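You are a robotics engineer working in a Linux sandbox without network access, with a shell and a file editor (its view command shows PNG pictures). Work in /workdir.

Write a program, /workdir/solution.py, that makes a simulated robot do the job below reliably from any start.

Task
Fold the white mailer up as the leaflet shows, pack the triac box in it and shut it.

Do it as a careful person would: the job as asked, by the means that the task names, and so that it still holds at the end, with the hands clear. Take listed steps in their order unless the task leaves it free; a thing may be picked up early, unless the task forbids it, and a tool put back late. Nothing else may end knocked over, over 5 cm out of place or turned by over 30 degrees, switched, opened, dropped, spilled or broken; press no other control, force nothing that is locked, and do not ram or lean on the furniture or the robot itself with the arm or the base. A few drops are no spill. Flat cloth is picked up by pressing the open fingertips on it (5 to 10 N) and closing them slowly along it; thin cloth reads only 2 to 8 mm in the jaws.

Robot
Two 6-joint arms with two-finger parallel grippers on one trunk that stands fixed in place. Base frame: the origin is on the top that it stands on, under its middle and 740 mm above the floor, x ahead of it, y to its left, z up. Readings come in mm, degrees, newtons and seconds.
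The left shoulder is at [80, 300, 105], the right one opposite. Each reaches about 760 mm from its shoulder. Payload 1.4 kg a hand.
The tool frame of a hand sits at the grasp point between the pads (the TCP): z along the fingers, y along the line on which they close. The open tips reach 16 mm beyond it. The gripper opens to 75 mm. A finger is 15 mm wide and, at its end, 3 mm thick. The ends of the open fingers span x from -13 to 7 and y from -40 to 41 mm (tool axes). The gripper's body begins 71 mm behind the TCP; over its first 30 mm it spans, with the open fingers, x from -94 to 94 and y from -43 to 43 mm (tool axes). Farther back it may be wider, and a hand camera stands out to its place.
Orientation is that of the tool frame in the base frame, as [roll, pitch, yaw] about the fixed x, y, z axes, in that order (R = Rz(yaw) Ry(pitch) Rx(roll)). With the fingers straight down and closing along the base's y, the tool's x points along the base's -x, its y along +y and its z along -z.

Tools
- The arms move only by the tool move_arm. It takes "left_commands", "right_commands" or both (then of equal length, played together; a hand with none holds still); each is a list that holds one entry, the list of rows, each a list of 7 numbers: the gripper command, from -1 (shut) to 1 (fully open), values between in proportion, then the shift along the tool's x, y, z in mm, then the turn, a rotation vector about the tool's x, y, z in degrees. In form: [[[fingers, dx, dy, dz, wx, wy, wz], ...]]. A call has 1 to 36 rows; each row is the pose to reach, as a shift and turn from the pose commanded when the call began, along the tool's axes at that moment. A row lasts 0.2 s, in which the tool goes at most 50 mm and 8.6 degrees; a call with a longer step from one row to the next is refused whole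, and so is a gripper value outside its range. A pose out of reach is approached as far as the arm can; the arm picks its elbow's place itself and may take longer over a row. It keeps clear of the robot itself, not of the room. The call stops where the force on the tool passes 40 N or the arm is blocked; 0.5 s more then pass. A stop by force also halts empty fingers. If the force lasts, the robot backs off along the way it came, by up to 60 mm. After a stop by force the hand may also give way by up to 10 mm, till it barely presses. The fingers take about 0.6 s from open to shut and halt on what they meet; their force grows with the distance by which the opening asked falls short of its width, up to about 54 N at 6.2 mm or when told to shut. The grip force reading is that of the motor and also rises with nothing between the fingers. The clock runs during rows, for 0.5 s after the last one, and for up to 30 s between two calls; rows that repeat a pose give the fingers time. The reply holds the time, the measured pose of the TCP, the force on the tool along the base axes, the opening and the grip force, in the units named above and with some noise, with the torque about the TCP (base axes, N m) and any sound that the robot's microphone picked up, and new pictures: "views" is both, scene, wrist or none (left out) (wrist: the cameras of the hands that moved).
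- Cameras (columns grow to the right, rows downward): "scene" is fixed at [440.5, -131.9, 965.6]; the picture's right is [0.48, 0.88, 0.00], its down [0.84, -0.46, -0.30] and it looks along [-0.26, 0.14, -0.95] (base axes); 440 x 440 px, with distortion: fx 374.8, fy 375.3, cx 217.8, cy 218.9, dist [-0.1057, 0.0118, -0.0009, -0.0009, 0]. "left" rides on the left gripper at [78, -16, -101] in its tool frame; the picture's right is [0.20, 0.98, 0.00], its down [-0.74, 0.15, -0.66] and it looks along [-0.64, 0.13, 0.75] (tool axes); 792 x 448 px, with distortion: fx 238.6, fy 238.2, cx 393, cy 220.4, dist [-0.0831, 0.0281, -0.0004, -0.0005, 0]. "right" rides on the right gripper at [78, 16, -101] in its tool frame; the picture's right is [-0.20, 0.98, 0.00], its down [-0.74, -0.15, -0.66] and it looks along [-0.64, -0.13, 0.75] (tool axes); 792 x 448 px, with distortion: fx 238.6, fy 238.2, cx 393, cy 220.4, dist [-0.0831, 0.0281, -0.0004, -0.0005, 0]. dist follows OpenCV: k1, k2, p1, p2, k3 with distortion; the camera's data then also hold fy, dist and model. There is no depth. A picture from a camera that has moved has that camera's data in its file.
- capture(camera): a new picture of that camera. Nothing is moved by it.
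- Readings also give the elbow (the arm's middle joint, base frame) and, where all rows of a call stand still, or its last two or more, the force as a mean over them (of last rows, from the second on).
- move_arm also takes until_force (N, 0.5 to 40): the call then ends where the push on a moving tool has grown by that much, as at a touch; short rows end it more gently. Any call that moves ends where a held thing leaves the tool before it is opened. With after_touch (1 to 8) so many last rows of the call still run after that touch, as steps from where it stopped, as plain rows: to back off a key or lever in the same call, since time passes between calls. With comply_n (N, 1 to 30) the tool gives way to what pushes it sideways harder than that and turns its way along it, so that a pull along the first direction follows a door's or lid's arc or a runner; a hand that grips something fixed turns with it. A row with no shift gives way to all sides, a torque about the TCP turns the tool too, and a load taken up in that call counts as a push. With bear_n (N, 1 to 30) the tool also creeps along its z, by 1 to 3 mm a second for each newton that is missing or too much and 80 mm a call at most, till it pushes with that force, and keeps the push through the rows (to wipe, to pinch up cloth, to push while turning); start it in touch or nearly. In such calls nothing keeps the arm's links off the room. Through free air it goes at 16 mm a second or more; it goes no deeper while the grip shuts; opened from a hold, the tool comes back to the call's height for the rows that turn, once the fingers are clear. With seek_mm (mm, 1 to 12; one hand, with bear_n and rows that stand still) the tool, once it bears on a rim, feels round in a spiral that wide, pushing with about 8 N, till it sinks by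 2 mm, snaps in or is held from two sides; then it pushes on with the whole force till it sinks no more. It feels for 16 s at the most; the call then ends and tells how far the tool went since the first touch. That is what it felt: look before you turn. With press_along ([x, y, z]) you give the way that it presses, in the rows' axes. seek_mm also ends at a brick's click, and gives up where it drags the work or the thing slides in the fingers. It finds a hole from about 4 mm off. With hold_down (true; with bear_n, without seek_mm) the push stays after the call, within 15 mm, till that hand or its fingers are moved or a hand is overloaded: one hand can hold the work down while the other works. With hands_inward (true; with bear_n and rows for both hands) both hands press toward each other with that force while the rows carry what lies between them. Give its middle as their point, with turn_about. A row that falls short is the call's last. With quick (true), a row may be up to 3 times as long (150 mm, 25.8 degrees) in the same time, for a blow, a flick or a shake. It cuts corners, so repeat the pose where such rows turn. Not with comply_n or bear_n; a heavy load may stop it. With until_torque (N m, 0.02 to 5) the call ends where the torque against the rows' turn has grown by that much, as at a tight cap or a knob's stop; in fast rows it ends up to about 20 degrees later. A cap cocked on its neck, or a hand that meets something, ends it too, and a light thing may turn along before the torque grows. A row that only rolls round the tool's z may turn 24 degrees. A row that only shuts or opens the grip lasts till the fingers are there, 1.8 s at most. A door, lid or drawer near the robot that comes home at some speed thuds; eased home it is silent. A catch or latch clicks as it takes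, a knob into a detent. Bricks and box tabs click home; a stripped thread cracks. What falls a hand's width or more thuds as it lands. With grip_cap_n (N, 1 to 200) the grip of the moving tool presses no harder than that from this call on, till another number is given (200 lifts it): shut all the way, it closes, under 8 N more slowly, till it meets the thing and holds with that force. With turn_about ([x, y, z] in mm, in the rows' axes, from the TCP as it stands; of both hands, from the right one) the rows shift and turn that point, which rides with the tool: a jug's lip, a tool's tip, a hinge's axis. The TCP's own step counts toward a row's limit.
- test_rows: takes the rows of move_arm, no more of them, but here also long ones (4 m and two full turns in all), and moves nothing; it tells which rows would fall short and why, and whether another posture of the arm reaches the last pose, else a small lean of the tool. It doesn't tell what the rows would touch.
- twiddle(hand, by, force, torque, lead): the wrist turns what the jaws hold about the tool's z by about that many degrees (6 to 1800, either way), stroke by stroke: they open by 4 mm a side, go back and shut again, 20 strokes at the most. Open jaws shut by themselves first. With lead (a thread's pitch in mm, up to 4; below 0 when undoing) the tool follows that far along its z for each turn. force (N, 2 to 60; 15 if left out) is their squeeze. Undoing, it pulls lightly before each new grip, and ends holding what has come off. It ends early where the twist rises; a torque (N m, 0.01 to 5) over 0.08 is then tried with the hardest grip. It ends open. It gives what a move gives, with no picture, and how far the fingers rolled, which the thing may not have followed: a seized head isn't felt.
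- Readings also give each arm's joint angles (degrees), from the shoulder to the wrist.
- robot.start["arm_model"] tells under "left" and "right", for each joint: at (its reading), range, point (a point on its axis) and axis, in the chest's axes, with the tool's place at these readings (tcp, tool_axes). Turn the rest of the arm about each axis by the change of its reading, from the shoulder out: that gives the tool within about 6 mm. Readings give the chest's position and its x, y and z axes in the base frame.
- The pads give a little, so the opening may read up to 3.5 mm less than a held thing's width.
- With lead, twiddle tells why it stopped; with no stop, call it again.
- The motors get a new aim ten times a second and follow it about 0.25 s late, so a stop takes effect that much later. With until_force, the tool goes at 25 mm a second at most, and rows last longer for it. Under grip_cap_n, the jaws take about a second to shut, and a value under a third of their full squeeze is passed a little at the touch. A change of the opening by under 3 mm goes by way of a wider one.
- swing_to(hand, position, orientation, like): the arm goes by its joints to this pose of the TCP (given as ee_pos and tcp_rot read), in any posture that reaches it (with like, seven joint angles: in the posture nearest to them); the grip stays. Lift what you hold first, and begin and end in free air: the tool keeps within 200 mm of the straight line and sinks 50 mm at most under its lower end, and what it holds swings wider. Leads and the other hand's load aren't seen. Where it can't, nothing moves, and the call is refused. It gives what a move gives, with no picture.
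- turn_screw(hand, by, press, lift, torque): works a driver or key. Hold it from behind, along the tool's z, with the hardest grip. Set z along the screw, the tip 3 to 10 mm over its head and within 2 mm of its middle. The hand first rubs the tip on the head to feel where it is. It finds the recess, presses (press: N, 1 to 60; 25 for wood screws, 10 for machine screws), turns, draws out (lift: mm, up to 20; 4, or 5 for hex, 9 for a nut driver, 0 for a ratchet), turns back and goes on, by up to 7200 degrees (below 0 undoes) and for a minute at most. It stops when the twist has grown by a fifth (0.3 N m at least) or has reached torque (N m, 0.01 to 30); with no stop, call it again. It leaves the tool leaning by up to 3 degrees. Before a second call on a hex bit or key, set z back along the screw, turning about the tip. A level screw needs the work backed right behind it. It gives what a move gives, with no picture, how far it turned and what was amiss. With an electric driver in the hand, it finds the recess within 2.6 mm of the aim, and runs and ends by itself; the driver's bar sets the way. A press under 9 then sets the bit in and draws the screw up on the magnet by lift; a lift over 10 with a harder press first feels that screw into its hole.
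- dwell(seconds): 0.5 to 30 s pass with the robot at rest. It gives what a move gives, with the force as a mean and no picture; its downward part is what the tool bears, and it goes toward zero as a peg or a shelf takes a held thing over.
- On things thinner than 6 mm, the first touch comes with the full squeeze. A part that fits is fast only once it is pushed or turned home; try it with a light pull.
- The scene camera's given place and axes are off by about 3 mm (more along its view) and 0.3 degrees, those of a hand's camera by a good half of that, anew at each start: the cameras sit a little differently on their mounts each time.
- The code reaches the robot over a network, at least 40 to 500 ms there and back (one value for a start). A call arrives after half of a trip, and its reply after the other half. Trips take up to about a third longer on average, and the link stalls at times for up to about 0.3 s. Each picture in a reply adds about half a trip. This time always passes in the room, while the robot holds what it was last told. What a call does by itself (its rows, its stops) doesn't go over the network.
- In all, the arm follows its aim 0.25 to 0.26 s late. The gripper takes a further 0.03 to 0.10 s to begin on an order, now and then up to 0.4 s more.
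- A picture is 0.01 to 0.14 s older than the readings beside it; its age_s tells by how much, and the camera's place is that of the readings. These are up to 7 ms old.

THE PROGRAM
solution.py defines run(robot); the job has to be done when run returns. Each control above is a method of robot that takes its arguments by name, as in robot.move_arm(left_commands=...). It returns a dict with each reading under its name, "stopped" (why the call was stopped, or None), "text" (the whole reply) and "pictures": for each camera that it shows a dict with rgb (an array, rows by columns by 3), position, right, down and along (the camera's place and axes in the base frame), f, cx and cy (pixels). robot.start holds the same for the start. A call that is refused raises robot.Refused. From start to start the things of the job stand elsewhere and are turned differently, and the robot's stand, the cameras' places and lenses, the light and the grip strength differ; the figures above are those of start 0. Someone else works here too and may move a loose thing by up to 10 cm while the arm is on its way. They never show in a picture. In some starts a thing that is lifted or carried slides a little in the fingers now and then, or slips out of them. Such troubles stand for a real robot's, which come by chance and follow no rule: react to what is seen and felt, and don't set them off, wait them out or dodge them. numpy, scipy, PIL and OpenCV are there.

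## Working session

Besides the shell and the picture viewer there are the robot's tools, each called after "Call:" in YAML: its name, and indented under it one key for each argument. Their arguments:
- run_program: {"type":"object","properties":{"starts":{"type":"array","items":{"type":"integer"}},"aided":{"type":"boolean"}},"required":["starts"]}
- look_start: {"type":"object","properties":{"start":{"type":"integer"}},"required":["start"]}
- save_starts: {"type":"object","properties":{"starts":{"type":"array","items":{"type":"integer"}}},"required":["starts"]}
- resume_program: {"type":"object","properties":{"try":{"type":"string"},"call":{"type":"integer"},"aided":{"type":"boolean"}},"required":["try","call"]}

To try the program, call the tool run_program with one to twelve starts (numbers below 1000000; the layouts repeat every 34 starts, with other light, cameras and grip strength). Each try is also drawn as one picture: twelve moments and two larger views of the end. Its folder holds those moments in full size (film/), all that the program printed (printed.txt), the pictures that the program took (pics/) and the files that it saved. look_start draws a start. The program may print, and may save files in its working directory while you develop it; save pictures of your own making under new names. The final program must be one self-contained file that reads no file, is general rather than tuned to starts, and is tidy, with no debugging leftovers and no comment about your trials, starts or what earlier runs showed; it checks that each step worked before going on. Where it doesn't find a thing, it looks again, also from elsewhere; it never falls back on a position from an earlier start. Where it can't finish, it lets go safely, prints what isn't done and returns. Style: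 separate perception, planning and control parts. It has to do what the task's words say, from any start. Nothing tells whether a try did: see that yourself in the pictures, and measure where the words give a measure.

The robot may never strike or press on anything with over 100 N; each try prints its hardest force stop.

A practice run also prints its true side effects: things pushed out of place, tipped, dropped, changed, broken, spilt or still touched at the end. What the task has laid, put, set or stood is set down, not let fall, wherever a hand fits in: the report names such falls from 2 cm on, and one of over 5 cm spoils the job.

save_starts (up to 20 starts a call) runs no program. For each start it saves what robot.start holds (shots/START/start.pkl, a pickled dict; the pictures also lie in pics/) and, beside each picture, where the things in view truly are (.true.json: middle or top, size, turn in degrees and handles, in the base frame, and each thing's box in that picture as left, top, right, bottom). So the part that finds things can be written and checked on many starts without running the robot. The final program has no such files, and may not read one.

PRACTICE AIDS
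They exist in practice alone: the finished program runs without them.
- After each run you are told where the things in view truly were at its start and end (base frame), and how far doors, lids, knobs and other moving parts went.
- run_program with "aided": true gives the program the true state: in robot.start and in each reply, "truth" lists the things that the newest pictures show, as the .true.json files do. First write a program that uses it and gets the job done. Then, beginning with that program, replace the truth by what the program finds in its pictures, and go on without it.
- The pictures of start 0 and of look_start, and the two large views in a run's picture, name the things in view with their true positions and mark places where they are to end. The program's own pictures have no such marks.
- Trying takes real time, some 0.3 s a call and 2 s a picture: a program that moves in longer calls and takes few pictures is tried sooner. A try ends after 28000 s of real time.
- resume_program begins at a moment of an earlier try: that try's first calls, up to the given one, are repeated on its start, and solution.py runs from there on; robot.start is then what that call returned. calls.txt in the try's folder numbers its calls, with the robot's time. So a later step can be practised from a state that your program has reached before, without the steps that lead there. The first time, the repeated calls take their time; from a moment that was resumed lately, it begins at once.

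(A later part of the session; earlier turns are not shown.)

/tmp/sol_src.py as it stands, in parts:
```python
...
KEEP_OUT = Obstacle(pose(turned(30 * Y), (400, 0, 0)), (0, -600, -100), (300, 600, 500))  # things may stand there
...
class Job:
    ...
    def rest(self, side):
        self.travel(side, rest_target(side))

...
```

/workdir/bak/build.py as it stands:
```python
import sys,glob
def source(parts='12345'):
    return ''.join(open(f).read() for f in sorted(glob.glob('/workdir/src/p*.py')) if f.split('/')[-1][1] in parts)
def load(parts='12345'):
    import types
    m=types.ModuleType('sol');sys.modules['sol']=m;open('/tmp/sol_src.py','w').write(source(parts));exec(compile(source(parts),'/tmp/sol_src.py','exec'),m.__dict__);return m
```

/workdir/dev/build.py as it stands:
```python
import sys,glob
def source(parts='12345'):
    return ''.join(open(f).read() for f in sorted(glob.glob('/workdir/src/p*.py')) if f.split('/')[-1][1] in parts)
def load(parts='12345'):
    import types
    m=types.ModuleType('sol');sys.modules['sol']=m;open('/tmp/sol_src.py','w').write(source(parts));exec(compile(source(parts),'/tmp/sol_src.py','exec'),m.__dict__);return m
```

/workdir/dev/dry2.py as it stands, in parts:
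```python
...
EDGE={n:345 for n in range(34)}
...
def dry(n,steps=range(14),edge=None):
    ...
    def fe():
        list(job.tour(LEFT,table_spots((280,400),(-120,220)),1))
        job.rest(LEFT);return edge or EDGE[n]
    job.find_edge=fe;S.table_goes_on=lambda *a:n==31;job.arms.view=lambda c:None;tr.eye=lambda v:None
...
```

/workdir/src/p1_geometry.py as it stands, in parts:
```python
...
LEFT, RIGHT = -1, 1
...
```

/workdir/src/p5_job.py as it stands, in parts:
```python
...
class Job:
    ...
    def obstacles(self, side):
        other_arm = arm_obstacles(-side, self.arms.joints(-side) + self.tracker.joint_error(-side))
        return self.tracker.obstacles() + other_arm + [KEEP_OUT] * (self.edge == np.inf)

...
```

```bash
cd /workdir && export OMP_NUM_THREADS=1 && python - <<'E'
import sys; sys.path.insert(0,'dev'); from ed import *
sub(P5,'other_arm + [KEEP_OUT] * (self.edge == np.inf)','other_arm + ([KEEP_OUT] if self.edge == np.inf else [])')
sub('/workdir/dev/dry2.py','job.rest(LEFT);return edge or EDGE[n]','job.rest(LEFT);return np.float64(edge or EDGE[n])')
E
grep -n "\] \* (\|) \* \[\|\] \* [a-z]" src/*.py | cut -c1-170; grep -n "self.edge" src/*.py | cut -c1-150; python dev/dry2.py "[0,31,4]" "range(0,3)"; ./mk final; mkdir -p bak/src_067 && cp src/*.py bak/src_067/
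```

```text
src/p1_geometry.py:190:    points = [arm.points[0] * (1, 1, 0), *arm.points[1:5], arm.motor]
src/p2_perception.py:30:        spot = start[:2] + share[:, None] * ray[:, :2]
src/p2_perception.py:69:        column = lens["f"] * (x * radial + 2 * p1 * x * y + p2 * (r2 + 2 * x * x)) + lens["cx"]
src/p2_perception.py:101:        normals = tangents[:, ::-1] * (1, -1) / scale[:, None]
src/p2_perception.py:119:        pixels = edges.pixels[:, None] + offsets[..., None] * edges.normals[:, None]
src/p2_perception.py:457:        for name in [None] * int(merit(best[2]) < 0.65) + ["back", "lid"]:
src/p3_planning.py:223:        place = self.start + np.r_[change[:2] * min(1, 2 * share), wrapped(change[2]) * share]
src/p3_planning.py:477:    force += trim[1] * np.cross(X, radial) - trim[0] * radial
src/p4_control.py:97:        rows += rows[-1:] * hold
src/p2_perception.py:377:            effect = self.edge_jacobian(view, state, edges) @ root
src/p2_perception.py:412:                    offsets = np.outer(self.edge_jacobian(view, state, edges)[:, index], near)
src/p3_planning.py:211:        self.side, self.start, self.goal, self.edge = side, start, goal, edge
src/p3_planning.py:224:        if self.edge == np.inf:
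src/p3_planning.py:237:        return apply(on_table(*self.place(share)), self.slot)[0] < self.edge - 15
src/p5_job.py:14:        self.edge = None      # how far ahead the table ends; infinite if it goes on
src/p5_job.py:98:        return self.tracker.obstacles() + other_arm + ([KEEP_OUT] if self.edge == np.inf else [])
src/p5_job.py:172:            self.edge = np.inf
src/p5_job.py:192:        view.table_end = self.edge - 4
src/p5_job.py:219:        return min(230, self.edge - 65), -350 * side
src/p5_job.py:269:        self.edge = self.edge or self.find_edge()
src/p5_job.py:284:        goal = folding_place(self.edge)
src/p5_job.py:294:        plan = best_drag(self.tracker.place(), goal, self.edge)
src/p5_job.py:376:        lever, get_under = (BY_WING, self.get_under_wing) if self.edge < np.inf else (BY_FLAP, self.get_under_flap)
src/p5_job.py:409:        height = -18 if self.edge < np.inf else 4
src/p5_job.py:430:            if self.edge == np.inf and self.angle("front") < 15:
src/p5_job.py:481:        goal = work_place(self.edge, worker)
0 calls 98 rows 580 cpu 1 
31 calls 60 rows 410 cpu 0 1 park_triac r.J4 4
4 calls 63 rows 465 cpu 0 1 park_triac l.J4 4
```

Call:
run_program:
  starts: [170,171,172,173,174,175,176,177,178,179,180,181]

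```text
start 170: the program ran to its end; ended at 994 s after 429 calls; force stops 0; side effects: none; picture: runs/067_start170/film.png
truly, at the start (base frame, mm): white mailer middle [207.0, -106.0, 2.0], turned 72.0 degrees; triac box middle [95.0, 148.0, 14.0], turned -159.0 degrees; white mailer inside top [203.0, -105.0, 3.0], turned 72.0 degrees; white mailer left front ear middle [243.0, -231.0, 2.0], turned to -0.0 degrees (shut 90.0, open 0.0); white mailer front wall middle [278.0, -130.0, 2.0], turned to 0.0 degrees (shut 90.0, open 0.0); white mailer left outer wall middle [171.0, -213.0, 2.0], turned to -0.0 degrees (shut 90.0, open 0.0); white mailer left wall top middle [162.0, -239.0, 2.0], turned to -0.0 degrees (shut 90.0, open 0.0); white mailer left inner wall middle [154.0, -264.0, 2.0], turned to 0.0 degrees (shut 90.0, open 0.0); white mailer right inner wall middle [259.0, 52.0, 2.0], turned to 0.0 degrees (shut 90.0, open 0.0); white mailer right front ear middle [311.0, -28.0, 2.0], turned to -0.0 degrees (shut 90.0, open 0.0); white mailer right wall top middle [251.0, 27.0, 2.0], turned to 0.0 degrees (shut 90.0, open 0.0); white mailer left back ear middle [103.0, -184.0, 2.0], turned to 0.0 degrees (shut 90.0, open 0.0); white mailer right outer wall middle [242.0, 1.0, 2.0], turned to -0.0 degrees (shut 90.0, open 0.0); white mailer back wall middle [135.0, -82.0, 2.0], turned to -0.0 degrees (shut 90.0, open 0.0); white mailer right back ear middle [170.0, 19.0, 2.0], turned to 0.0 degrees (shut 90.0, open 0.0); white mailer left lid wing middle [34.0, -148.0, 2.0], turned to 0.0 degrees (shut 90.0, open 0.0)
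truly, at the end (base frame, mm): white mailer middle [252.0, 22.0, 2.0], turned -91.0 degrees; triac box middle [243.0, 27.0, 17.0], turned -92.0 degrees; white mailer inside top [256.0, 22.0, 3.0], turned -91.0 degrees; white mailer left wall top middle [253.0, 107.0, 50.0], turned to 84.9 degrees (shut 90.0, open 0.0); white mailer left outer wall middle [253.0, 110.0, 26.0], turned to 89.4 degrees (shut 90.0, open 0.0); white mailer left inner wall middle [253.0, 103.0, 27.0], turned to 94.2 degrees (shut 90.0, open 0.0); white mailer left lid wing middle [253.0, 96.0, 30.0], turned to 100.9 degrees (shut 90.0, open 0.0); white mailer right wall top middle [250.0, -63.0, 50.0], turned to 83.1 degrees (shut 90.0, open 0.0); white mailer right back ear middle [279.0, -64.0, 24.0], turned to 89.4 degrees (shut 90.0, open 0.0); white mailer right outer wall middle [250.0, -67.0, 26.0], turned to 89.4 degrees (shut 90.0, open 0.0); white mailer right inner wall middle [250.0, -60.0, 27.0], turned to 96.0 degrees (shut 90.0, open 0.0); white mailer right lid wing middle [250.0, -52.0, 30.0], turned to 101.0 degrees (shut 90.0, open 0.0); white mailer back wall middle [303.0, 21.0, 26.0], turned to 91.6 degrees (shut 90.0, open 0.0); white mailer lid middle [252.0, 22.0, 47.0], turned to 91.0 degrees (shut 90.0, open 0.0); white mailer tuck flap middle [203.0, 22.0, 24.0], turned to 88.5 degrees (shut 90.0, open 0.0); white mailer front wall middle [200.0, 23.0, 25.0], turned to 88.8 degrees (shut 90.0, open 0.0)
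truly, parts that move: white mailer left front ear turns from 90 (shut) to 0 (open) degrees: -0 at the start, -28.4 to 154 on the way, 89.4 at the end; white mailer front wall turns from 90 (shut) to 0 (open) degrees: 0 at the start, 0 to 146.8 on the way, 88.8 at the end; white mailer left outer wall turns from 90 (shut) to 0 (open) degrees: -0 at the start, -0.1 to 90.6 on the way, 89.4 at the end; white mailer left wall top turns from 90 (shut) to 0 (open) degrees: -0 at the start, -0 to 99 on the way, 84.9 at the end; white mailer left inner wall turns from 90 (shut) to 0 (open) degrees: 0 at the start, 0 to 111.9 on the way, 94.2 at the end; white mailer right inner wall turns from 90 (shut) to 0 (open) degrees: 0 at the start, 0 to 108.7 on the way, 96 at the end; white mailer right front ear turns from 90 (shut) to 0 (open) degrees: -0 at the start, -28.4 to 155.1 on the way, 89.4 at the end; white mailer right wall top turns from 90 (shut) to 0 (open) degrees: 0 at the start, 0 to 98.6 on the way, 83.1 at the end
The mailer is folded, packed and shut.

start 171: the program ran to its end; ended at 1023 s after 422 calls; force stops 0; side effects: none; picture: runs/067_start171/film.png
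truly, at the start (base frame, mm): white mailer middle [215.0, 161.0, 2.0], turned 55.0 degrees; triac box middle [156.0, 513.0, 14.0], turned -122.0 degrees; white mailer inside top [212.0, 164.0, 3.0], turned 55.0 degrees; white mailer right inner wall middle [311.0, 298.0, 2.0], turned to 0.0 degrees (shut 90.0, open 0.0); white mailer right wall top middle [296.0, 276.0, 2.0], turned to 0.0 degrees (shut 90.0, open 0.0); white mailer right front ear middle [337.0, 206.0, 2.0], turned to -0.0 degrees (shut 90.0, open 0.0); white mailer right outer wall middle [280.0, 253.0, 2.0], turned to -0.0 degrees (shut 90.0, open 0.0); white mailer right back ear middle [216.0, 292.0, 2.0], turned to 0.0 degrees (shut 90.0, open 0.0); white mailer front wall middle [277.0, 118.0, 2.0], turned to 0.0 degrees (shut 90.0, open 0.0); white mailer right lid wing middle [146.0, 325.0, 2.0], turned to 0.0 degrees (shut 90.0, open 0.0); white mailer back wall middle [153.0, 205.0, 2.0], turned to -0.0 degrees (shut 90.0, open 0.0); white mailer lid middle [93.0, 247.0, 2.0], turned to -0.0 degrees (shut 90.0, open 0.0); white mailer left front ear middle [215.0, 31.0, 2.0], turned to -0.0 degrees (shut 90.0, open 0.0); white mailer left outer wall middle [151.0, 69.0, 2.0], turned to -0.0 degrees (shut 90.0, open 0.0); white mailer left back ear middle [93.0, 116.0, 2.0], turned to 0.0 degrees (shut 90.0, open 0.0); white mailer left wall top middle [135.0, 47.0, 2.0], turned to -0.0 degrees (shut 90.0, open 0.0)
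truly, at the end (base frame, mm): white mailer middle [254.0, 34.0, 2.0], turned -87.0 degrees; triac box middle [246.0, 38.0, 17.0], turned 91.0 degrees; white mailer inside top [258.0, 34.0, 3.0], turned -87.0 degrees; white mailer left wall top middle [250.0, 119.0, 50.0], turned to 79.9 degrees (shut 90.0, open 0.0); white mailer left outer wall middle [250.0, 123.0, 26.0], turned to 89.5 degrees (shut 90.0, open 0.0); white mailer left inner wall middle [250.0, 116.0, 28.0], turned to 99.1 degrees (shut 90.0, open 0.0); white mailer left lid wing middle [251.0, 108.0, 30.0], turned to 101.1 degrees (shut 90.0, open 0.0); white mailer right wall top middle [258.0, -51.0, 50.0], turned to 85.1 degrees (shut 90.0, open 0.0); white mailer right back ear middle [287.0, -49.0, 24.0], turned to 89.4 degrees (shut 90.0, open 0.0); white mailer right outer wall middle [258.0, -54.0, 26.0], turned to 89.4 degrees (shut 90.0, open 0.0); white mailer right inner wall middle [258.0, -47.0, 27.0], turned to 94.0 degrees (shut 90.0, open 0.0); white mailer right lid wing middle [257.0, -39.0, 30.0], turned to 100.9 degrees (shut 90.0, open 0.0); white mailer back wall middle [305.0, 37.0, 26.0], turned to 91.6 degrees (shut 90.0, open 0.0); white mailer lid middle [254.0, 34.0, 47.0], turned to 91.0 degrees (shut 90.0, open 0.0); white mailer tuck flap middle [205.0, 32.0, 24.0], turned to 88.5 degrees (shut 90.0, open 0.0); white mailer front wall middle [202.0, 32.0, 25.0], turned to 88.8 degrees (shut 90.0, open 0.0)
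truly, parts that move: white mailer right inner wall turns from 90 (shut) to 0 (open) degrees: 0 at the start, 0 to 103.3 on the way, 94 at the end; white mailer right wall top turns from 90 (shut) to 0 (open) degrees: 0 at the start, 0 to 98.5 on the way, 85.1 at the end; white mailer right front ear turns from 90 (shut) to 0 (open) degrees: -0 at the start, -41.8 to 153.8 on the way, 89.4 at the end; white mailer right outer wall turns from 90 (shut) to 0 (open) degrees: -0 at the start, -0 to 90.6 on the way, 89.4 at the end; white mailer right back ear turns from 90 (shut) to 0 (open) degrees: 0 at the start, -27.1 to 152.9 on the way, 89.4 at the end; white mailer front wall turns from 90 (shut) to 0 (open) degrees: 0 at the start, 0 to 150 on the way, 88.8 at the end; white mailer right lid wing turns from 90 (shut) to 0 (open) degrees: 0 at the start, 0 to 172 on the way, 100.9 at the end; white mailer back wall turns from 90 (shut) to 0 (open) degrees: -0 at the start, -0 to 147.4 on the way, 91.6 at the end
The mailer is folded, packed and shut.

start 172: the program ran to its end; ended at 1200 s after 437 calls; force stops 0; side effects: none; picture: runs/067_start172/film.png
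truly, at the start (base frame, mm): white mailer middle [152.0, 56.0, 2.0], turned 67.0 degrees; triac box middle [199.0, 411.0, 14.0], turned 50.0 degrees; white mailer inside top [148.0, 58.0, 3.0], turned 67.0 degrees; white mailer left front ear middle [179.0, -71.0, 2.0], turned to -0.0 degrees (shut 90.0, open 0.0); white mailer right inner wall middle [217.0, 209.0, 2.0], turned to 0.0 degrees (shut 90.0, open 0.0); white mailer right lid wing middle [50.0, 202.0, 2.0], turned to 0.0 degrees (shut 90.0, open 0.0); white mailer right back ear middle [126.0, 184.0, 2.0], turned to 0.0 degrees (shut 90.0, open 0.0); white mailer right wall top middle [207.0, 185.0, 2.0], turned to 0.0 degrees (shut 90.0, open 0.0); white mailer front wall middle [221.0, 27.0, 2.0], turned to 0.0 degrees (shut 90.0, open 0.0); white mailer left inner wall middle [87.0, -97.0, 2.0], turned to 0.0 degrees (shut 90.0, open 0.0); white mailer left wall top middle [98.0, -73.0, 2.0], turned to -0.0 degrees (shut 90.0, open 0.0); white mailer right outer wall middle [196.0, 160.0, 2.0], turned to -0.0 degrees (shut 90.0, open 0.0); white mailer left outer wall middle [108.0, -47.0, 2.0], turned to -0.0 degrees (shut 90.0, open 0.0); white mailer right front ear middle [262.0, 126.0, 2.0], turned to -0.0 degrees (shut 90.0, open 0.0)
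truly, at the end (base frame, mm): white mailer middle [256.0, 31.0, 2.0], turned -87.0 degrees; triac box middle [244.0, 32.0, 17.0], turned -88.0 degrees; white mailer inside top [260.0, 32.0, 3.0], turned -87.0 degrees; white mailer left wall top middle [252.0, 116.0, 50.0], turned to 81.2 degrees (shut 90.0, open 0.0); white mailer left outer wall middle [251.0, 120.0, 26.0], turned to 89.5 degrees (shut 90.0, open 0.0); white mailer left lid wing middle [252.0, 105.0, 30.0], turned to 100.1 degrees (shut 90.0, open 0.0); white mailer right wall top middle [260.0, -54.0, 50.0], turned to 80.8 degrees (shut 90.0, open 0.0); white mailer right back ear middle [289.0, -52.0, 24.0], turned to 89.4 degrees (shut 90.0, open 0.0); white mailer right outer wall middle [260.0, -57.0, 26.0], turned to 89.5 degrees (shut 90.0, open 0.0); white mailer right inner wall middle [260.0, -50.0, 27.0], turned to 98.2 degrees (shut 90.0, open 0.0); white mailer right lid wing middle [259.0, -43.0, 30.0], turned to 99.3 degrees (shut 90.0, open 0.0); white mailer back wall middle [306.0, 34.0, 26.0], turned to 91.6 degrees (shut 90.0, open 0.0); white mailer lid middle [256.0, 31.0, 47.0], turned to 91.0 degrees (shut 90.0, open 0.0); white mailer tuck flap middle [207.0, 29.0, 25.0], turned to 88.5 degrees (shut 90.0, open 0.0); white mailer front wall middle [204.0, 29.0, 25.0], turned to 88.7 degrees (shut 90.0, open 0.0); scrap tray middle [55.0, -595.0, 13.0], turned 88.0 degrees
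truly, parts that move: white mailer left front ear turns from 90 (shut) to 0 (open) degrees: -0 at the start, -25.4 to 157.1 on the way, 89.4 at the end; white mailer right inner wall turns from 90 (shut) to 0 (open) degrees: 0 at the start, 0 to 112.7 on the way, 98.2 at the end; white mailer right lid wing turns from 90 (shut) to 0 (open) degrees: 0 at the start, 0 to 172 on the way, 99.3 at the end; white mailer right back ear turns from 90 (shut) to 0 (open) degrees: 0 at the start, -31 to 152.1 on the way, 89.4 at the end; white mailer right wall top turns from 90 (shut) to 0 (open) degrees: 0 at the start, 0 to 98.8 on the way, 80.8 at the end; white mailer front wall turns from 90 (shut) to 0 (open) degrees: 0 at the start, 0 to 145.2 on the way, 88.7 at the end; white mailer left inner wall turns from 90 (shut) to 0 (open) degrees: 0 at the start, 0 to 109.1 on the way, 97.8 at the end; white mailer left wall top turns from 90 (shut) to 0 (open) degrees: -0 at the start, -0 to 98.6 on the way, 81.2 at the end
The mailer is folded, packed and shut.

start 173: the program ran to its end; ended at 973 s after 416 calls; force stops 0; side effects: none; picture: runs/067_start173/film.png
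truly, at the start (base frame, mm): white mailer middle [229.0, -225.0, 2.0], turned 88.0 degrees; triac box middle [169.0, 102.0, 14.0], turned -85.0 degrees; white mailer inside top [225.0, -225.0, 3.0], turned 88.0 degrees; white mailer left front ear middle [299.0, -335.0, 2.0], turned to -0.0 degrees (shut 90.0, open 0.0); white mailer front wall middle [305.0, -228.0, 2.0], turned to 0.0 degrees (shut 90.0, open 0.0); white mailer left outer wall middle [225.0, -337.0, 2.0], turned to -0.0 degrees (shut 90.0, open 0.0); white mailer left wall top middle [223.0, -365.0, 2.0], turned to -0.0 degrees (shut 90.0, open 0.0); white mailer right front ear middle [308.0, -121.0, 2.0], turned to -0.0 degrees (shut 90.0, open 0.0); white mailer left inner wall middle [222.0, -391.0, 2.0], turned to 0.0 degrees (shut 90.0, open 0.0); white mailer right outer wall middle [234.0, -113.0, 2.0], turned to -0.0 degrees (shut 90.0, open 0.0); white mailer left back ear middle [151.0, -329.0, 2.0], turned to 0.0 degrees (shut 90.0, open 0.0); white mailer back wall middle [154.0, -222.0, 2.0], turned to -0.0 degrees (shut 90.0, open 0.0); white mailer right wall top middle [235.0, -85.0, 2.0], turned to 0.0 degrees (shut 90.0, open 0.0); white mailer right inner wall middle [237.0, -59.0, 2.0], turned to 0.0 degrees (shut 90.0, open 0.0); white mailer right back ear middle [160.0, -115.0, 2.0], turned to 0.0 degrees (shut 90.0, open 0.0); white mailer left lid wing middle [75.0, -313.0, 2.0], turned to 0.0 degrees (shut 90.0, open 0.0)
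truly, at the end (base frame, mm): white mailer middle [250.0, 42.0, 2.0], turned -87.0 degrees; triac box middle [242.0, 48.0, 17.0], turned -87.0 degrees; white mailer inside top [254.0, 42.0, 3.0], turned -87.0 degrees; white mailer left wall top middle [245.0, 127.0, 50.0], turned to 83.4 degrees (shut 90.0, open 0.0); white mailer left outer wall middle [245.0, 131.0, 26.0], turned to 89.4 degrees (shut 90.0, open 0.0); white mailer left inner wall middle [245.0, 123.0, 27.0], turned to 95.7 degrees (shut 90.0, open 0.0); white mailer left lid wing middle [246.0, 116.0, 30.0], turned to 100.9 degrees (shut 90.0, open 0.0); white mailer right wall top middle [255.0, -43.0, 50.0], turned to 82.4 degrees (shut 90.0, open 0.0); white mailer right back ear middle [284.0, -41.0, 24.0], turned to 89.4 degrees (shut 90.0, open 0.0); white mailer right outer wall middle [255.0, -46.0, 26.0], turned to 89.4 degrees (shut 90.0, open 0.0); white mailer right inner wall middle [255.0, -39.0, 27.0], turned to 96.7 degrees (shut 90.0, open 0.0); white mailer right lid wing middle [254.0, -31.0, 30.0], turned to 100.9 degrees (shut 90.0, open 0.0); white mailer back wall middle [301.0, 45.0, 26.0], turned to 91.6 degrees (shut 90.0, open 0.0); white mailer lid middle [251.0, 42.0, 47.0], turned to 91.0 degrees (shut 90.0, open 0.0); white mailer tuck flap middle [201.0, 39.0, 24.0], turned to 88.5 degrees (shut 90.0, open 0.0); white mailer front wall middle [198.0, 39.0, 25.0], turned to 88.8 degrees (shut 90.0, open 0.0)
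truly, parts that move: white mailer left front ear turns from 90 (shut) to 0 (open) degrees: -0 at the start, -48.2 to 156.5 on the way, 89.4 at the end; white mailer front wall turns from 90 (shut) to 0 (open) degrees: 0 at the start, 0 to 152.6 on the way, 88.8 at the end; white mailer left outer wall turns from 90 (shut) to 0 (open) degrees: -0 at the start, -0.1 to 90.6 on the way, 89.4 at the end; white mailer left wall top turns from 90 (shut) to 0 (open) degrees: -0 at the start, -0 to 98.9 on the way, 83.4 at the end; white mailer right front ear turns from 90 (shut) to 0 (open) degrees: -0 at the start, -51.9 to 154.3 on the way, 89.4 at the end; white mailer left inner wall turns from 90 (shut) to 0 (open) degrees: 0 at the start, 0 to 114 on the way, 95.7 at the end; white mailer right outer wall turns from 90 (shut) to 0 (open) degrees: -0 at the start, -0 to 90.6 on the way, 89.4 at the end; white mailer left back ear turns from 90 (shut) to 0 (open) degrees: 0 at the start, -34.1 to 150.4 on the way, 89.4 at the end
The mailer is folded, packed and shut.

start 174: the program ran to its end; ended at 1050 s after 454 calls; force stops 0; side effects: none; picture: runs/067_start174/film.png
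truly, at the start (base frame, mm): white mailer middle [194.0, -152.0, 2.0], turned 98.0 degrees; triac box middle [185.0, 144.0, 14.0], turned 69.0 degrees; white mailer inside top [190.0, -153.0, 3.0], turned 98.0 degrees; white mailer left front ear middle [283.0, -247.0, 2.0], turned to -0.0 degrees (shut 90.0, open 0.0); white mailer left inner wall middle [218.0, -317.0, 2.0], turned to 0.0 degrees (shut 90.0, open 0.0); white mailer left wall top middle [214.0, -290.0, 2.0], turned to -0.0 degrees (shut 90.0, open 0.0); white mailer left outer wall middle [210.0, -263.0, 2.0], turned to -0.0 degrees (shut 90.0, open 0.0); white mailer front wall middle [268.0, -141.0, 2.0], turned to 0.0 degrees (shut 90.0, open 0.0); white mailer left back ear middle [136.0, -269.0, 2.0], turned to 0.0 degrees (shut 90.0, open 0.0); white mailer right front ear middle [251.0, -35.0, 2.0], turned to -0.0 degrees (shut 90.0, open 0.0); white mailer back wall middle [119.0, -163.0, 2.0], turned to -0.0 degrees (shut 90.0, open 0.0); white mailer right outer wall middle [177.0, -41.0, 2.0], turned to -0.0 degrees (shut 90.0, open 0.0); white mailer left lid wing middle [59.0, -267.0, 2.0], turned to 0.0 degrees (shut 90.0, open 0.0); white mailer right inner wall middle [169.0, 12.0, 2.0], turned to 0.0 degrees (shut 90.0, open 0.0); white mailer right wall top middle [173.0, -14.0, 2.0], turned to 0.0 degrees (shut 90.0, open 0.0); white mailer lid middle [46.0, -174.0, 2.0], turned to -0.0 degrees (shut 90.0, open 0.0)
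truly, at the end (base frame, mm): white mailer middle [262.0, 30.0, 2.0], turned -87.0 degrees; triac box middle [254.0, 33.0, 17.0], turned 94.0 degrees; white mailer inside top [266.0, 31.0, 3.0], turned -87.0 degrees; white mailer left wall top middle [257.0, 116.0, 49.0], turned to 94.4 degrees (shut 90.0, open 0.0); white mailer left outer wall middle [257.0, 119.0, 26.0], turned to 89.4 degrees (shut 90.0, open 0.0); white mailer left lid wing middle [258.0, 105.0, 30.0], turned to 99.4 degrees (shut 90.0, open 0.0); white mailer right wall top middle [268.0, -55.0, 50.0], turned to 77.9 degrees (shut 90.0, open 0.0); white mailer right back ear middle [296.0, -53.0, 24.0], turned to 89.5 degrees (shut 90.0, open 0.0); white mailer right outer wall middle [268.0, -58.0, 26.0], turned to 89.5 degrees (shut 90.0, open 0.0); white mailer right inner wall middle [267.0, -51.0, 28.0], turned to 101.1 degrees (shut 90.0, open 0.0); white mailer right lid wing middle [267.0, -43.0, 31.0], turned to 100.7 degrees (shut 90.0, open 0.0); white mailer back wall middle [313.0, 34.0, 26.0], turned to 91.6 degrees (shut 90.0, open 0.0); white mailer lid middle [263.0, 31.0, 47.0], turned to 90.9 degrees (shut 90.0, open 0.0); white mailer tuck flap middle [214.0, 27.0, 25.0], turned to 88.4 degrees (shut 90.0, open 0.0); white mailer front wall middle [209.0, 27.0, 25.0], turned to 85.1 degrees (shut 90.0, open 0.0)
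truly, parts that move: white mailer left front ear turns from 90 (shut) to 0 (open) degrees: -0 at the start, -26.2 to 153.4 on the way, 89.4 at the end; white mailer left inner wall turns from 90 (shut) to 0 (open) degrees: 0 at the start, 0 to 102.2 on the way, 84.7 at the end; white mailer left wall top turns from 90 (shut) to 0 (open) degrees: -0 at the start, -0 to 98.9 on the way, 94.4 at the end; white mailer left outer wall turns from 90 (shut) to 0 (open) degrees: -0 at the start, -0.2 to 90.6 on the way, 89.4 at the end; white mailer front wall turns from 90 (shut) to 0 (open) degrees: 0 at the start, 0 to 145.5 on the way, 85.1 at the end; white mailer left back ear turns from 90 (shut) to 0 (open) degrees: 0 at the start, -29.1 to 150.4 on the way, 89.4 at the end; white mailer right front ear turns from 90 (shut) to 0 (open) degrees: -0 at the start, -26.2 to 152.9 on the way, 89.4 at the end; white mailer back wall turns from 90 (shut) to 0 (open) degrees: -0 at the start, -0 to 148.4 on the way, 91.6 at the end
The mailer is folded, packed and shut.

start 175: the program ran to its end; ended at 1015 s after 437 calls; force stops 0; side effects: none; picture: runs/067_start175/film.png
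truly, at the start (base frame, mm): white mailer middle [218.0, -74.0, 2.0], turned 109.0 degrees; triac box middle [217.0, 225.0, 14.0], turned 59.0 degrees; white mailer left inner wall middle [273.0, -231.0, 2.0], turned to 0.0 degrees (shut 90.0, open 0.0); white mailer left wall top middle [265.0, -206.0, 2.0], turned to -0.0 degrees (shut 90.0, open 0.0); white mailer left front ear middle [324.0, -150.0, 2.0], turned to -0.0 degrees (shut 90.0, open 0.0); white mailer left outer wall middle [255.0, -180.0, 2.0], turned to -0.0 degrees (shut 90.0, open 0.0); white mailer left back ear middle [184.0, -199.0, 2.0], turned to 0.0 degrees (shut 90.0, open 0.0); white mailer front wall middle [289.0, -49.0, 2.0], turned to 0.0 degrees (shut 90.0, open 0.0); white mailer left lid wing middle [107.0, -212.0, 2.0], turned to 0.0 degrees (shut 90.0, open 0.0); white mailer back wall middle [147.0, -99.0, 2.0], turned to -0.0 degrees (shut 90.0, open 0.0); white mailer right outer wall middle [181.0, 32.0, 2.0], turned to -0.0 degrees (shut 90.0, open 0.0); white mailer lid middle [77.0, -123.0, 2.0], turned to -0.0 degrees (shut 90.0, open 0.0); white mailer right back ear middle [113.0, 3.0, 2.0], turned to 0.0 degrees (shut 90.0, open 0.0); white mailer tuck flap middle [11.0, -146.0, 2.0], turned to 0.0 degrees (shut 90.0, open 0.0)
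truly, at the end (base frame, mm): white mailer middle [254.0, 26.0, 2.0], turned -91.0 degrees; triac box middle [247.0, 30.0, 17.0], turned -91.0 degrees; white mailer inside top [258.0, 26.0, 3.0], turned -91.0 degrees; white mailer left wall top middle [255.0, 111.0, 50.0], turned to 85.0 degrees (shut 90.0, open 0.0); white mailer left outer wall middle [255.0, 114.0, 26.0], turned to 89.4 degrees (shut 90.0, open 0.0); white mailer left inner wall middle [255.0, 107.0, 27.0], turned to 94.1 degrees (shut 90.0, open 0.0); white mailer left lid wing middle [254.0, 99.0, 31.0], turned to 101.0 degrees (shut 90.0, open 0.0); white mailer right wall top middle [253.0, -60.0, 50.0], turned to 84.0 degrees (shut 90.0, open 0.0); white mailer right back ear middle [282.0, -60.0, 24.0], turned to 89.4 degrees (shut 90.0, open 0.0); white mailer right outer wall middle [253.0, -63.0, 26.0], turned to 89.4 degrees (shut 90.0, open 0.0); white mailer right inner wall middle [253.0, -56.0, 27.0], turned to 95.1 degrees (shut 90.0, open 0.0); white mailer right lid wing middle [253.0, -48.0, 30.0], turned to 100.2 degrees (shut 90.0, open 0.0); white mailer back wall middle [305.0, 25.0, 26.0], turned to 91.6 degrees (shut 90.0, open 0.0); white mailer lid middle [254.0, 26.0, 47.0], turned to 91.0 degrees (shut 90.0, open 0.0); white mailer tuck flap middle [205.0, 26.0, 25.0], turned to 88.5 degrees (shut 90.0, open 0.0); white mailer front wall middle [202.0, 26.0, 25.0], turned to 88.7 degrees (shut 90.0, open 0.0)
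truly, parts that move: white mailer left inner wall turns from 90 (shut) to 0 (open) degrees: 0 at the start, 0 to 107.5 on the way, 94.1 at the end; white mailer left wall top turns from 90 (shut) to 0 (open) degrees: -0 at the start, -0 to 99 on the way, 85 at the end; white mailer left front ear turns from 90 (shut) to 0 (open) degrees: -0 at the start, -44.6 to 154.9 on the way, 89.6 at the end; white mailer left outer wall turns from 90 (shut) to 0 (open) degrees: -0 at the start, -0.3 to 90.6 on the way, 89.4 at the end; white mailer left back ear turns from 90 (shut) to 0 (open) degrees: 0 at the start, -25.6 to 149.2 on the way, 89.4 at the end; white mailer front wall turns from 90 (shut) to 0 (open) degrees: 0 at the start, 0 to 150.8 on the way, 88.7 at the end; white mailer left lid wing turns from 90 (shut) to 0 (open) degrees: 0 at the start, 0 to 172 on the way, 101 at the end; white mailer back wall turns from 90 (shut) to 0 (open) degrees: -0 at the start, -0 to 147 on the way, 91.6 at the end
The mailer is folded, packed and shut.

start 176: the program ran to its end; ended at 998 s after 418 calls; force stops 0; side effects: none; picture: runs/067_start176/film.png
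truly, at the start (base frame, mm): white mailer middle [160.0, 140.0, 2.0], turned 98.0 degrees; triac box middle [127.0, 575.0, 14.0], turned -125.0 degrees; white mailer inside top [156.0, 140.0, 3.0], turned 98.0 degrees; white mailer right front ear middle [218.0, 257.0, 2.0], turned to -0.0 degrees (shut 90.0, open 0.0); white mailer front wall middle [235.0, 151.0, 2.0], turned to 0.0 degrees (shut 90.0, open 0.0); white mailer right outer wall middle [144.0, 251.0, 2.0], turned to -0.0 degrees (shut 90.0, open 0.0); white mailer right wall top middle [140.0, 278.0, 2.0], turned to 0.0 degrees (shut 90.0, open 0.0); white mailer right inner wall middle [136.0, 305.0, 2.0], turned to 0.0 degrees (shut 90.0, open 0.0); white mailer left front ear middle [249.0, 45.0, 2.0], turned to -0.0 degrees (shut 90.0, open 0.0); white mailer right back ear middle [71.0, 235.0, 2.0], turned to 0.0 degrees (shut 90.0, open 0.0); white mailer left outer wall middle [177.0, 29.0, 2.0], turned to -0.0 degrees (shut 90.0, open 0.0); white mailer left inner wall middle [185.0, -24.0, 2.0], turned to 0.0 degrees (shut 90.0, open 0.0); white mailer back wall middle [85.0, 129.0, 2.0], turned to -0.0 degrees (shut 90.0, open 0.0); white mailer left wall top middle [181.0, 2.0, 2.0], turned to -0.0 degrees (shut 90.0, open 0.0); scrap tray middle [55.0, -495.0, 13.0], turned 88.0 degrees; white mailer left back ear middle [103.0, 23.0, 2.0], turned to 0.0 degrees (shut 90.0, open 0.0)
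truly, at the end (base frame, mm): white mailer middle [260.0, 31.0, 2.0], turned -89.0 degrees; triac box middle [250.0, 39.0, 17.0], turned 92.0 degrees; white mailer inside top [264.0, 31.0, 3.0], turned -89.0 degrees; white mailer left wall top middle [258.0, 116.0, 50.0], turned to 91.0 degrees (shut 90.0, open 0.0); white mailer left outer wall middle [258.0, 120.0, 26.0], turned to 89.4 degrees (shut 90.0, open 0.0); white mailer left inner wall middle [258.0, 112.0, 26.0], turned to 88.2 degrees (shut 90.0, open 0.0); white mailer left lid wing middle [258.0, 105.0, 31.0], turned to 101.3 degrees (shut 90.0, open 0.0); white mailer right wall top middle [262.0, -54.0, 50.0], turned to 83.5 degrees (shut 90.0, open 0.0); white mailer right back ear middle [291.0, -53.0, 24.0], turned to 89.4 degrees (shut 90.0, open 0.0); white mailer right outer wall middle [262.0, -57.0, 26.0], turned to 89.4 degrees (shut 90.0, open 0.0); white mailer right inner wall middle [262.0, -50.0, 27.0], turned to 95.6 degrees (shut 90.0, open 0.0); white mailer right lid wing middle [262.0, -43.0, 31.0], turned to 101.0 degrees (shut 90.0, open 0.0); white mailer back wall middle [311.0, 32.0, 26.0], turned to 91.6 degrees (shut 90.0, open 0.0); white mailer lid middle [260.0, 31.0, 47.0], turned to 90.9 degrees (shut 90.0, open 0.0); white mailer tuck flap middle [211.0, 30.0, 25.0], turned to 88.5 degrees (shut 90.0, open 0.0); white mailer front wall middle [208.0, 30.0, 25.0], turned to 88.2 degrees (shut 90.0, open 0.0)
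truly, parts that move: white mailer right front ear turns from 90 (shut) to 0 (open) degrees: -0 at the start, -53.6 to 154 on the way, 89.4 at the end; white mailer front wall turns from 90 (shut) to 0 (open) degrees: 0 at the start, -0.2 to 153 on the way, 88.2 at the end; white mailer right outer wall turns from 90 (shut) to 0 (open) degrees: -0 at the start, -0 to 90.6 on the way, 89.4 at the end; white mailer right wall top turns from 90 (shut) to 0 (open) degrees: 0 at the start, 0 to 98.8 on the way, 83.5 at the end; white mailer right inner wall turns from 90 (shut) to 0 (open) degrees: 0 at the start, 0 to 108.2 on the way, 95.6 at the end; white mailer left front ear turns from 90 (shut) to 0 (open) degrees: -0 at the start, -48.6 to 157.3 on the way, 89.4 at the end; white mailer right back ear turns from 90 (shut) to 0 (open) degrees: 0 at the start, -35 to 153.1 on the way, 89.4 at the end; white mailer left outer wall turns from 90 (shut) to 0 (open) degrees: -0 at the start, -0.1 to 90.6 on the way, 89.4 at the end
The mailer is folded, packed and shut.

start 177: the program ran to its end; ended at 1035 s after 419 calls; force stops 0; side effects: none; picture: runs/067_start177/film.png
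truly, at the start (base frame, mm): white mailer middle [177.0, -171.0, 2.0], turned 86.0 degrees; triac box middle [195.0, 229.0, 14.0], turned 8.0 degrees; white mailer inside top [173.0, -171.0, 3.0], turned 86.0 degrees; white mailer left front ear middle [244.0, -283.0, 2.0], turned to -0.0 degrees (shut 90.0, open 0.0); white mailer front wall middle [252.0, -176.0, 2.0], turned to 0.0 degrees (shut 90.0, open 0.0); white mailer left outer wall middle [169.0, -283.0, 2.0], turned to -0.0 degrees (shut 90.0, open 0.0); white mailer left wall top middle [167.0, -310.0, 2.0], turned to -0.0 degrees (shut 90.0, open 0.0); white mailer left inner wall middle [166.0, -337.0, 2.0], turned to 0.0 degrees (shut 90.0, open 0.0); white mailer right front ear middle [259.0, -69.0, 2.0], turned to -0.0 degrees (shut 90.0, open 0.0); white mailer left back ear middle [96.0, -272.0, 2.0], turned to 0.0 degrees (shut 90.0, open 0.0); white mailer right outer wall middle [185.0, -59.0, 2.0], turned to -0.0 degrees (shut 90.0, open 0.0); white mailer back wall middle [102.0, -166.0, 2.0], turned to -0.0 degrees (shut 90.0, open 0.0); white mailer right back ear middle [111.0, -59.0, 2.0], turned to 0.0 degrees (shut 90.0, open 0.0); white mailer left lid wing middle [20.0, -254.0, 2.0], turned to 0.0 degrees (shut 90.0, open 0.0); white mailer lid middle [28.0, -160.0, 2.0], turned to -0.0 degrees (shut 90.0, open 0.0)
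truly, at the end (base frame, mm): white mailer middle [260.0, 20.0, 2.0], turned -92.0 degrees; triac box middle [254.0, 25.0, 17.0], turned -93.0 degrees; white mailer inside top [264.0, 20.0, 3.0], turned -92.0 degrees; white mailer left wall top middle [264.0, 105.0, 49.0], turned to 92.0 degrees (shut 90.0, open 0.0); white mailer left outer wall middle [264.0, 109.0, 26.0], turned to 89.4 degrees (shut 90.0, open 0.0); white mailer left inner wall middle [263.0, 102.0, 26.0], turned to 87.1 degrees (shut 90.0, open 0.0); white mailer left lid wing middle [263.0, 94.0, 30.0], turned to 101.2 degrees (shut 90.0, open 0.0); white mailer right wall top middle [257.0, -65.0, 50.0], turned to 80.6 degrees (shut 90.0, open 0.0); white mailer right back ear middle [286.0, -66.0, 24.0], turned to 89.4 degrees (shut 90.0, open 0.0); white mailer right outer wall middle [257.0, -68.0, 26.0], turned to 89.5 degrees (shut 90.0, open 0.0); white mailer back wall middle [311.0, 18.0, 26.0], turned to 91.6 degrees (shut 90.0, open 0.0); white mailer right inner wall middle [258.0, -61.0, 27.0], turned to 98.5 degrees (shut 90.0, open 0.0); white mailer lid middle [261.0, 20.0, 47.0], turned to 91.0 degrees (shut 90.0, open 0.0); white mailer right lid wing middle [258.0, -53.0, 30.0], turned to 101.3 degrees (shut 90.0, open 0.0); white mailer tuck flap middle [212.0, 22.0, 24.0], turned to 88.5 degrees (shut 90.0, open 0.0); white mailer front wall middle [209.0, 22.0, 25.0], turned to 88.8 degrees (shut 90.0, open 0.0)
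truly, parts that move: white mailer left front ear turns from 90 (shut) to 0 (open) degrees: -0 at the start, -41 to 151.7 on the way, 89.4 at the end; white mailer front wall turns from 90 (shut) to 0 (open) degrees: 0 at the start, 0 to 149.8 on the way, 88.8 at the end; white mailer left outer wall turns from 90 (shut) to 0 (open) degrees: -0 at the start, -0.2 to 90.6 on the way, 89.4 at the end; white mailer left wall top turns from 90 (shut) to 0 (open) degrees: -0 at the start, -0 to 98.5 on the way, 92 at the end; white mailer left inner wall turns from 90 (shut) to 0 (open) degrees: 0 at the start, 0 to 111.3 on the way, 87.1 at the end; white mailer right front ear turns from 90 (shut) to 0 (open) degrees: -0 at the start, -41 to 153.5 on the way, 89.4 at the end; white mailer left back ear turns from 90 (shut) to 0 (open) degrees: 0 at the start, -70.5 to 151.7 on the way, 89.4 at the end; white mailer right outer wall turns from 90 (shut) to 0 (open) degrees: -0 at the start, -0 to 90.6 on the way, 89.5 at the end
The mailer is folded, packed and shut.

start 178: the program ran to its end; ended at 1041 s after 414 calls; force stops 0; side effects: none; picture: runs/067_start178/film.png
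truly, at the start (base frame, mm): white mailer middle [178.0, 26.0, 2.0], turned 120.0 degrees; triac box middle [205.0, 367.0, 14.0], turned -175.0 degrees; white mailer inside top [174.0, 24.0, 3.0], turned 120.0 degrees; white mailer left inner wall middle [260.0, -118.0, 2.0], turned to 0.0 degrees (shut 90.0, open 0.0); white mailer left wall top middle [247.0, -95.0, 2.0], turned to -0.0 degrees (shut 90.0, open 0.0); white mailer left outer wall middle [233.0, -71.0, 2.0], turned to -0.0 degrees (shut 90.0, open 0.0); white mailer left front ear middle [295.0, -30.0, 2.0], turned to -0.0 degrees (shut 90.0, open 0.0); white mailer left back ear middle [166.0, -103.0, 2.0], turned to 0.0 degrees (shut 90.0, open 0.0); white mailer left lid wing middle [93.0, -130.0, 2.0], turned to 0.0 degrees (shut 90.0, open 0.0); white mailer right inner wall middle [95.0, 171.0, 2.0], turned to 0.0 degrees (shut 90.0, open 0.0); white mailer right front ear middle [189.0, 156.0, 2.0], turned to -0.0 degrees (shut 90.0, open 0.0); white mailer front wall middle [243.0, 64.0, 2.0], turned to 0.0 degrees (shut 90.0, open 0.0); white mailer right wall top middle [108.0, 148.0, 2.0], turned to 0.0 degrees (shut 90.0, open 0.0); white mailer back wall middle [112.0, -11.0, 2.0], turned to -0.0 degrees (shut 90.0, open 0.0); white mailer right outer wall middle [122.0, 124.0, 2.0], turned to -0.0 degrees (shut 90.0, open 0.0); white mailer lid middle [48.0, -48.0, 2.0], turned to -0.0 degrees (shut 90.0, open 0.0)
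truly, at the end (base frame, mm): white mailer middle [248.0, 33.0, 2.0], turned -87.0 degrees; triac box middle [240.0, 34.0, 17.0], turned 92.0 degrees; white mailer inside top [252.0, 33.0, 3.0], turned -87.0 degrees; white mailer left wall top middle [244.0, 118.0, 50.0], turned to 86.5 degrees (shut 90.0, open 0.0); white mailer left outer wall middle [244.0, 121.0, 26.0], turned to 89.4 degrees (shut 90.0, open 0.0); white mailer left lid wing middle [244.0, 107.0, 31.0], turned to 101.1 degrees (shut 90.0, open 0.0); white mailer right wall top middle [251.0, -52.0, 50.0], turned to 80.1 degrees (shut 90.0, open 0.0); white mailer right back ear middle [280.0, -51.0, 24.0], turned to 89.4 degrees (shut 90.0, open 0.0); white mailer right outer wall middle [251.0, -56.0, 26.0], turned to 89.5 degrees (shut 90.0, open 0.0); white mailer right inner wall middle [251.0, -48.0, 27.0], turned to 98.9 degrees (shut 90.0, open 0.0); white mailer right lid wing middle [251.0, -41.0, 31.0], turned to 100.7 degrees (shut 90.0, open 0.0); white mailer back wall middle [298.0, 35.0, 26.0], turned to 91.6 degrees (shut 90.0, open 0.0); white mailer lid middle [248.0, 33.0, 47.0], turned to 90.9 degrees (shut 90.0, open 0.0); white mailer tuck flap middle [199.0, 31.0, 25.0], turned to 88.4 degrees (shut 90.0, open 0.0); white mailer front wall middle [194.0, 31.0, 25.0], turned to 84.5 degrees (shut 90.0, open 0.0); scrap tray middle [55.0, -595.0, 13.0], turned 88.0 degrees
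truly, parts that move: white mailer left inner wall turns from 90 (shut) to 0 (open) degrees: 0 at the start, 0 to 111.6 on the way, 92.7 at the end; white mailer left wall top turns from 90 (shut) to 0 (open) degrees: -0 at the start, -0 to 98.8 on the way, 86.5 at the end; white mailer left outer wall turns from 90 (shut) to 0 (open) degrees: -0 at the start, -0.1 to 90.7 on the way, 89.4 at the end; white mailer left front ear turns from 90 (shut) to 0 (open) degrees: -0 at the start, -30.5 to 154.4 on the way, 89.7 at the end; white mailer left back ear turns from 90 (shut) to 0 (open) degrees: 0 at the start, -71.6 to 147.9 on the way, 89.4 at the end; white mailer left lid wing turns from 90 (shut) to 0 (open) degrees: 0 at the start, 0 to 172 on the way, 101.1 at the end; white mailer right inner wall turns from 90 (shut) to 0 (open) degrees: 0 at the start, 0 to 115 on the way, 98.9 at the end; white mailer right front ear turns from 90 (shut) to 0 (open) degrees: -0 at the start, -30.5 to 156.2 on the way, 89.4 at the end
The mailer is folded, packed and shut.

start 179: the program ran to its end; ended at 1096 s after 425 calls; force stops 0; side effects: none; picture: runs/067_start179/film.png
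truly, at the start (base frame, mm): white mailer middle [154.0, 21.0, 2.0], turned 85.0 degrees; triac box middle [44.0, 480.0, 14.0], turned -67.0 degrees; white mailer inside top [150.0, 21.0, 3.0], turned 85.0 degrees; white mailer right front ear middle [237.0, 121.0, 2.0], turned to -0.0 degrees (shut 90.0, open 0.0); white mailer right inner wall middle [168.0, 186.0, 2.0], turned to 0.0 degrees (shut 90.0, open 0.0); white mailer right wall top middle [166.0, 160.0, 2.0], turned to 0.0 degrees (shut 90.0, open 0.0); white mailer left front ear middle [219.0, -92.0, 2.0], turned to -0.0 degrees (shut 90.0, open 0.0); white mailer right outer wall middle [164.0, 133.0, 2.0], turned to -0.0 degrees (shut 90.0, open 0.0); white mailer left inner wall middle [140.0, -145.0, 2.0], turned to 0.0 degrees (shut 90.0, open 0.0); white mailer left wall top middle [142.0, -119.0, 2.0], turned to -0.0 degrees (shut 90.0, open 0.0); white mailer front wall middle [229.0, 14.0, 2.0], turned to 0.0 degrees (shut 90.0, open 0.0); white mailer left outer wall middle [145.0, -92.0, 2.0], turned to -0.0 degrees (shut 90.0, open 0.0); white mailer right back ear middle [89.0, 133.0, 2.0], turned to 0.0 degrees (shut 90.0, open 0.0); white mailer left back ear middle [71.0, -80.0, 2.0], turned to 0.0 degrees (shut 90.0, open 0.0); white mailer back wall middle [79.0, 27.0, 2.0], turned to -0.0 degrees (shut 90.0, open 0.0); white mailer right lid wing middle [12.0, 127.0, 2.0], turned to 0.0 degrees (shut 90.0, open 0.0)
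truly, at the end (base frame, mm): white mailer middle [255.0, 29.0, 2.0], turned -88.0 degrees; triac box middle [243.0, 32.0, 17.0], turned 92.0 degrees; white mailer inside top [259.0, 29.0, 3.0], turned -88.0 degrees; white mailer left wall top middle [252.0, 114.0, 50.0], turned to 80.6 degrees (shut 90.0, open 0.0); white mailer left outer wall middle [252.0, 118.0, 26.0], turned to 89.5 degrees (shut 90.0, open 0.0); white mailer left inner wall middle [252.0, 111.0, 27.0], turned to 98.4 degrees (shut 90.0, open 0.0); white mailer left lid wing middle [252.0, 103.0, 31.0], turned to 101.3 degrees (shut 90.0, open 0.0); white mailer left front ear middle [221.0, 113.0, 26.0], turned to 89.4 degrees (shut 90.0, open 0.0); white mailer right wall top middle [258.0, -56.0, 50.0], turned to 81.5 degrees (shut 90.0, open 0.0); white mailer right back ear middle [286.0, -55.0, 24.0], turned to 89.4 degrees (shut 90.0, open 0.0); white mailer right outer wall middle [258.0, -59.0, 26.0], turned to 89.5 degrees (shut 90.0, open 0.0); white mailer right inner wall middle [257.0, -52.0, 27.0], turned to 97.6 degrees (shut 90.0, open 0.0); white mailer right lid wing middle [257.0, -44.0, 31.0], turned to 101.2 degrees (shut 90.0, open 0.0); white mailer back wall middle [305.0, 31.0, 26.0], turned to 91.6 degrees (shut 90.0, open 0.0); white mailer lid middle [255.0, 29.0, 47.0], turned to 90.9 degrees (shut 90.0, open 0.0); white mailer tuck flap middle [206.0, 27.0, 25.0], turned to 88.4 degrees (shut 90.0, open 0.0)
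truly, parts that move: white mailer right front ear turns from 90 (shut) to 0 (open) degrees: -0 at the start, -20.7 to 153 on the way, 89.4 at the end; white mailer right inner wall turns from 90 (shut) to 0 (open) degrees: 0 at the start, 0 to 113.3 on the way, 97.6 at the end; white mailer right wall top turns from 90 (shut) to 0 (open) degrees: 0 at the start, 0 to 98.8 on the way, 81.5 at the end; white mailer left front ear turns from 90 (shut) to 0 (open) degrees: -0 at the start, -20.7 to 156 on the way, 89.4 at the end; white mailer right outer wall turns from 90 (shut) to 0 (open) degrees: -0 at the start, -0 to 90.6 on the way, 89.5 at the end; white mailer left inner wall turns from 90 (shut) to 0 (open) degrees: 0 at the start, 0 to 114.7 on the way, 98.4 at the end; white mailer left wall top turns from 90 (shut) to 0 (open) degrees: -0 at the start, -0 to 98.4 on the way, 80.6 at the end; white mailer front wall turns from 90 (shut) to 0 (open) degrees: 0 at the start, 0 to 143.4 on the way, 85.8 at the end
The mailer is folded, packed and shut.

start 180: the program ran to its end; ended at 948 s after 417 calls; force stops 0; side effects: none; picture: runs/067_start180/film.png
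truly, at the start (base frame, mm): white mailer middle [151.0, 47.0, 2.0], turned 124.0 degrees; triac box middle [151.0, 426.0, 14.0], turned -93.0 degrees; white mailer inside top [148.0, 45.0, 3.0], turned 124.0 degrees; white mailer left inner wall middle [243.0, -92.0, 2.0], turned to 0.0 degrees (shut 90.0, open 0.0); white mailer left wall top middle [229.0, -70.0, 2.0], turned to -0.0 degrees (shut 90.0, open 0.0); white mailer left outer wall middle [214.0, -47.0, 2.0], turned to -0.0 degrees (shut 90.0, open 0.0); white mailer left front ear middle [272.0, -1.0, 2.0], turned to -0.0 degrees (shut 90.0, open 0.0); white mailer left back ear middle [149.0, -83.0, 2.0], turned to 0.0 degrees (shut 90.0, open 0.0); white mailer left lid wing middle [78.0, -115.0, 2.0], turned to 0.0 degrees (shut 90.0, open 0.0); white mailer right inner wall middle [59.0, 185.0, 2.0], turned to 0.0 degrees (shut 90.0, open 0.0); white mailer right front ear middle [154.0, 177.0, 2.0], turned to -0.0 degrees (shut 90.0, open 0.0); white mailer right wall top middle [74.0, 163.0, 2.0], turned to 0.0 degrees (shut 90.0, open 0.0); white mailer front wall middle [214.0, 89.0, 2.0], turned to 0.0 degrees (shut 90.0, open 0.0); white mailer right outer wall middle [89.0, 141.0, 2.0], turned to -0.0 degrees (shut 90.0, open 0.0); white mailer back wall middle [88.0, 5.0, 2.0], turned to -0.0 degrees (shut 90.0, open 0.0)
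truly, at the end (base frame, mm): white mailer middle [255.0, 34.0, 2.0], turned -86.0 degrees; triac box middle [245.0, 38.0, 17.0], turned 93.0 degrees; white mailer inside top [259.0, 34.0, 3.0], turned -86.0 degrees; white mailer left wall top middle [250.0, 119.0, 50.0], turned to 81.4 degrees (shut 90.0, open 0.0); white mailer left outer wall middle [250.0, 122.0, 26.0], turned to 89.5 degrees (shut 90.0, open 0.0); white mailer left lid wing middle [251.0, 107.0, 30.0], turned to 100.9 degrees (shut 90.0, open 0.0); white mailer right wall top middle [261.0, -51.0, 50.0], turned to 81.1 degrees (shut 90.0, open 0.0); white mailer right back ear middle [289.0, -49.0, 24.0], turned to 89.4 degrees (shut 90.0, open 0.0); white mailer right outer wall middle [261.0, -55.0, 26.0], turned to 89.5 degrees (shut 90.0, open 0.0); white mailer right inner wall middle [260.0, -48.0, 27.0], turned to 97.9 degrees (shut 90.0, open 0.0); white mailer back wall middle [306.0, 37.0, 26.0], turned to 91.6 degrees (shut 90.0, open 0.0); white mailer right lid wing middle [260.0, -40.0, 30.0], turned to 100.8 degrees (shut 90.0, open 0.0); white mailer lid middle [256.0, 34.0, 47.0], turned to 91.0 degrees (shut 90.0, open 0.0); white mailer tuck flap middle [207.0, 31.0, 24.0], turned to 88.5 degrees (shut 90.0, open 0.0); white mailer front wall middle [203.0, 31.0, 25.0], turned to 88.8 degrees (shut 90.0, open 0.0); scrap tray middle [55.0, -595.0, 13.0], turned 88.0 degrees
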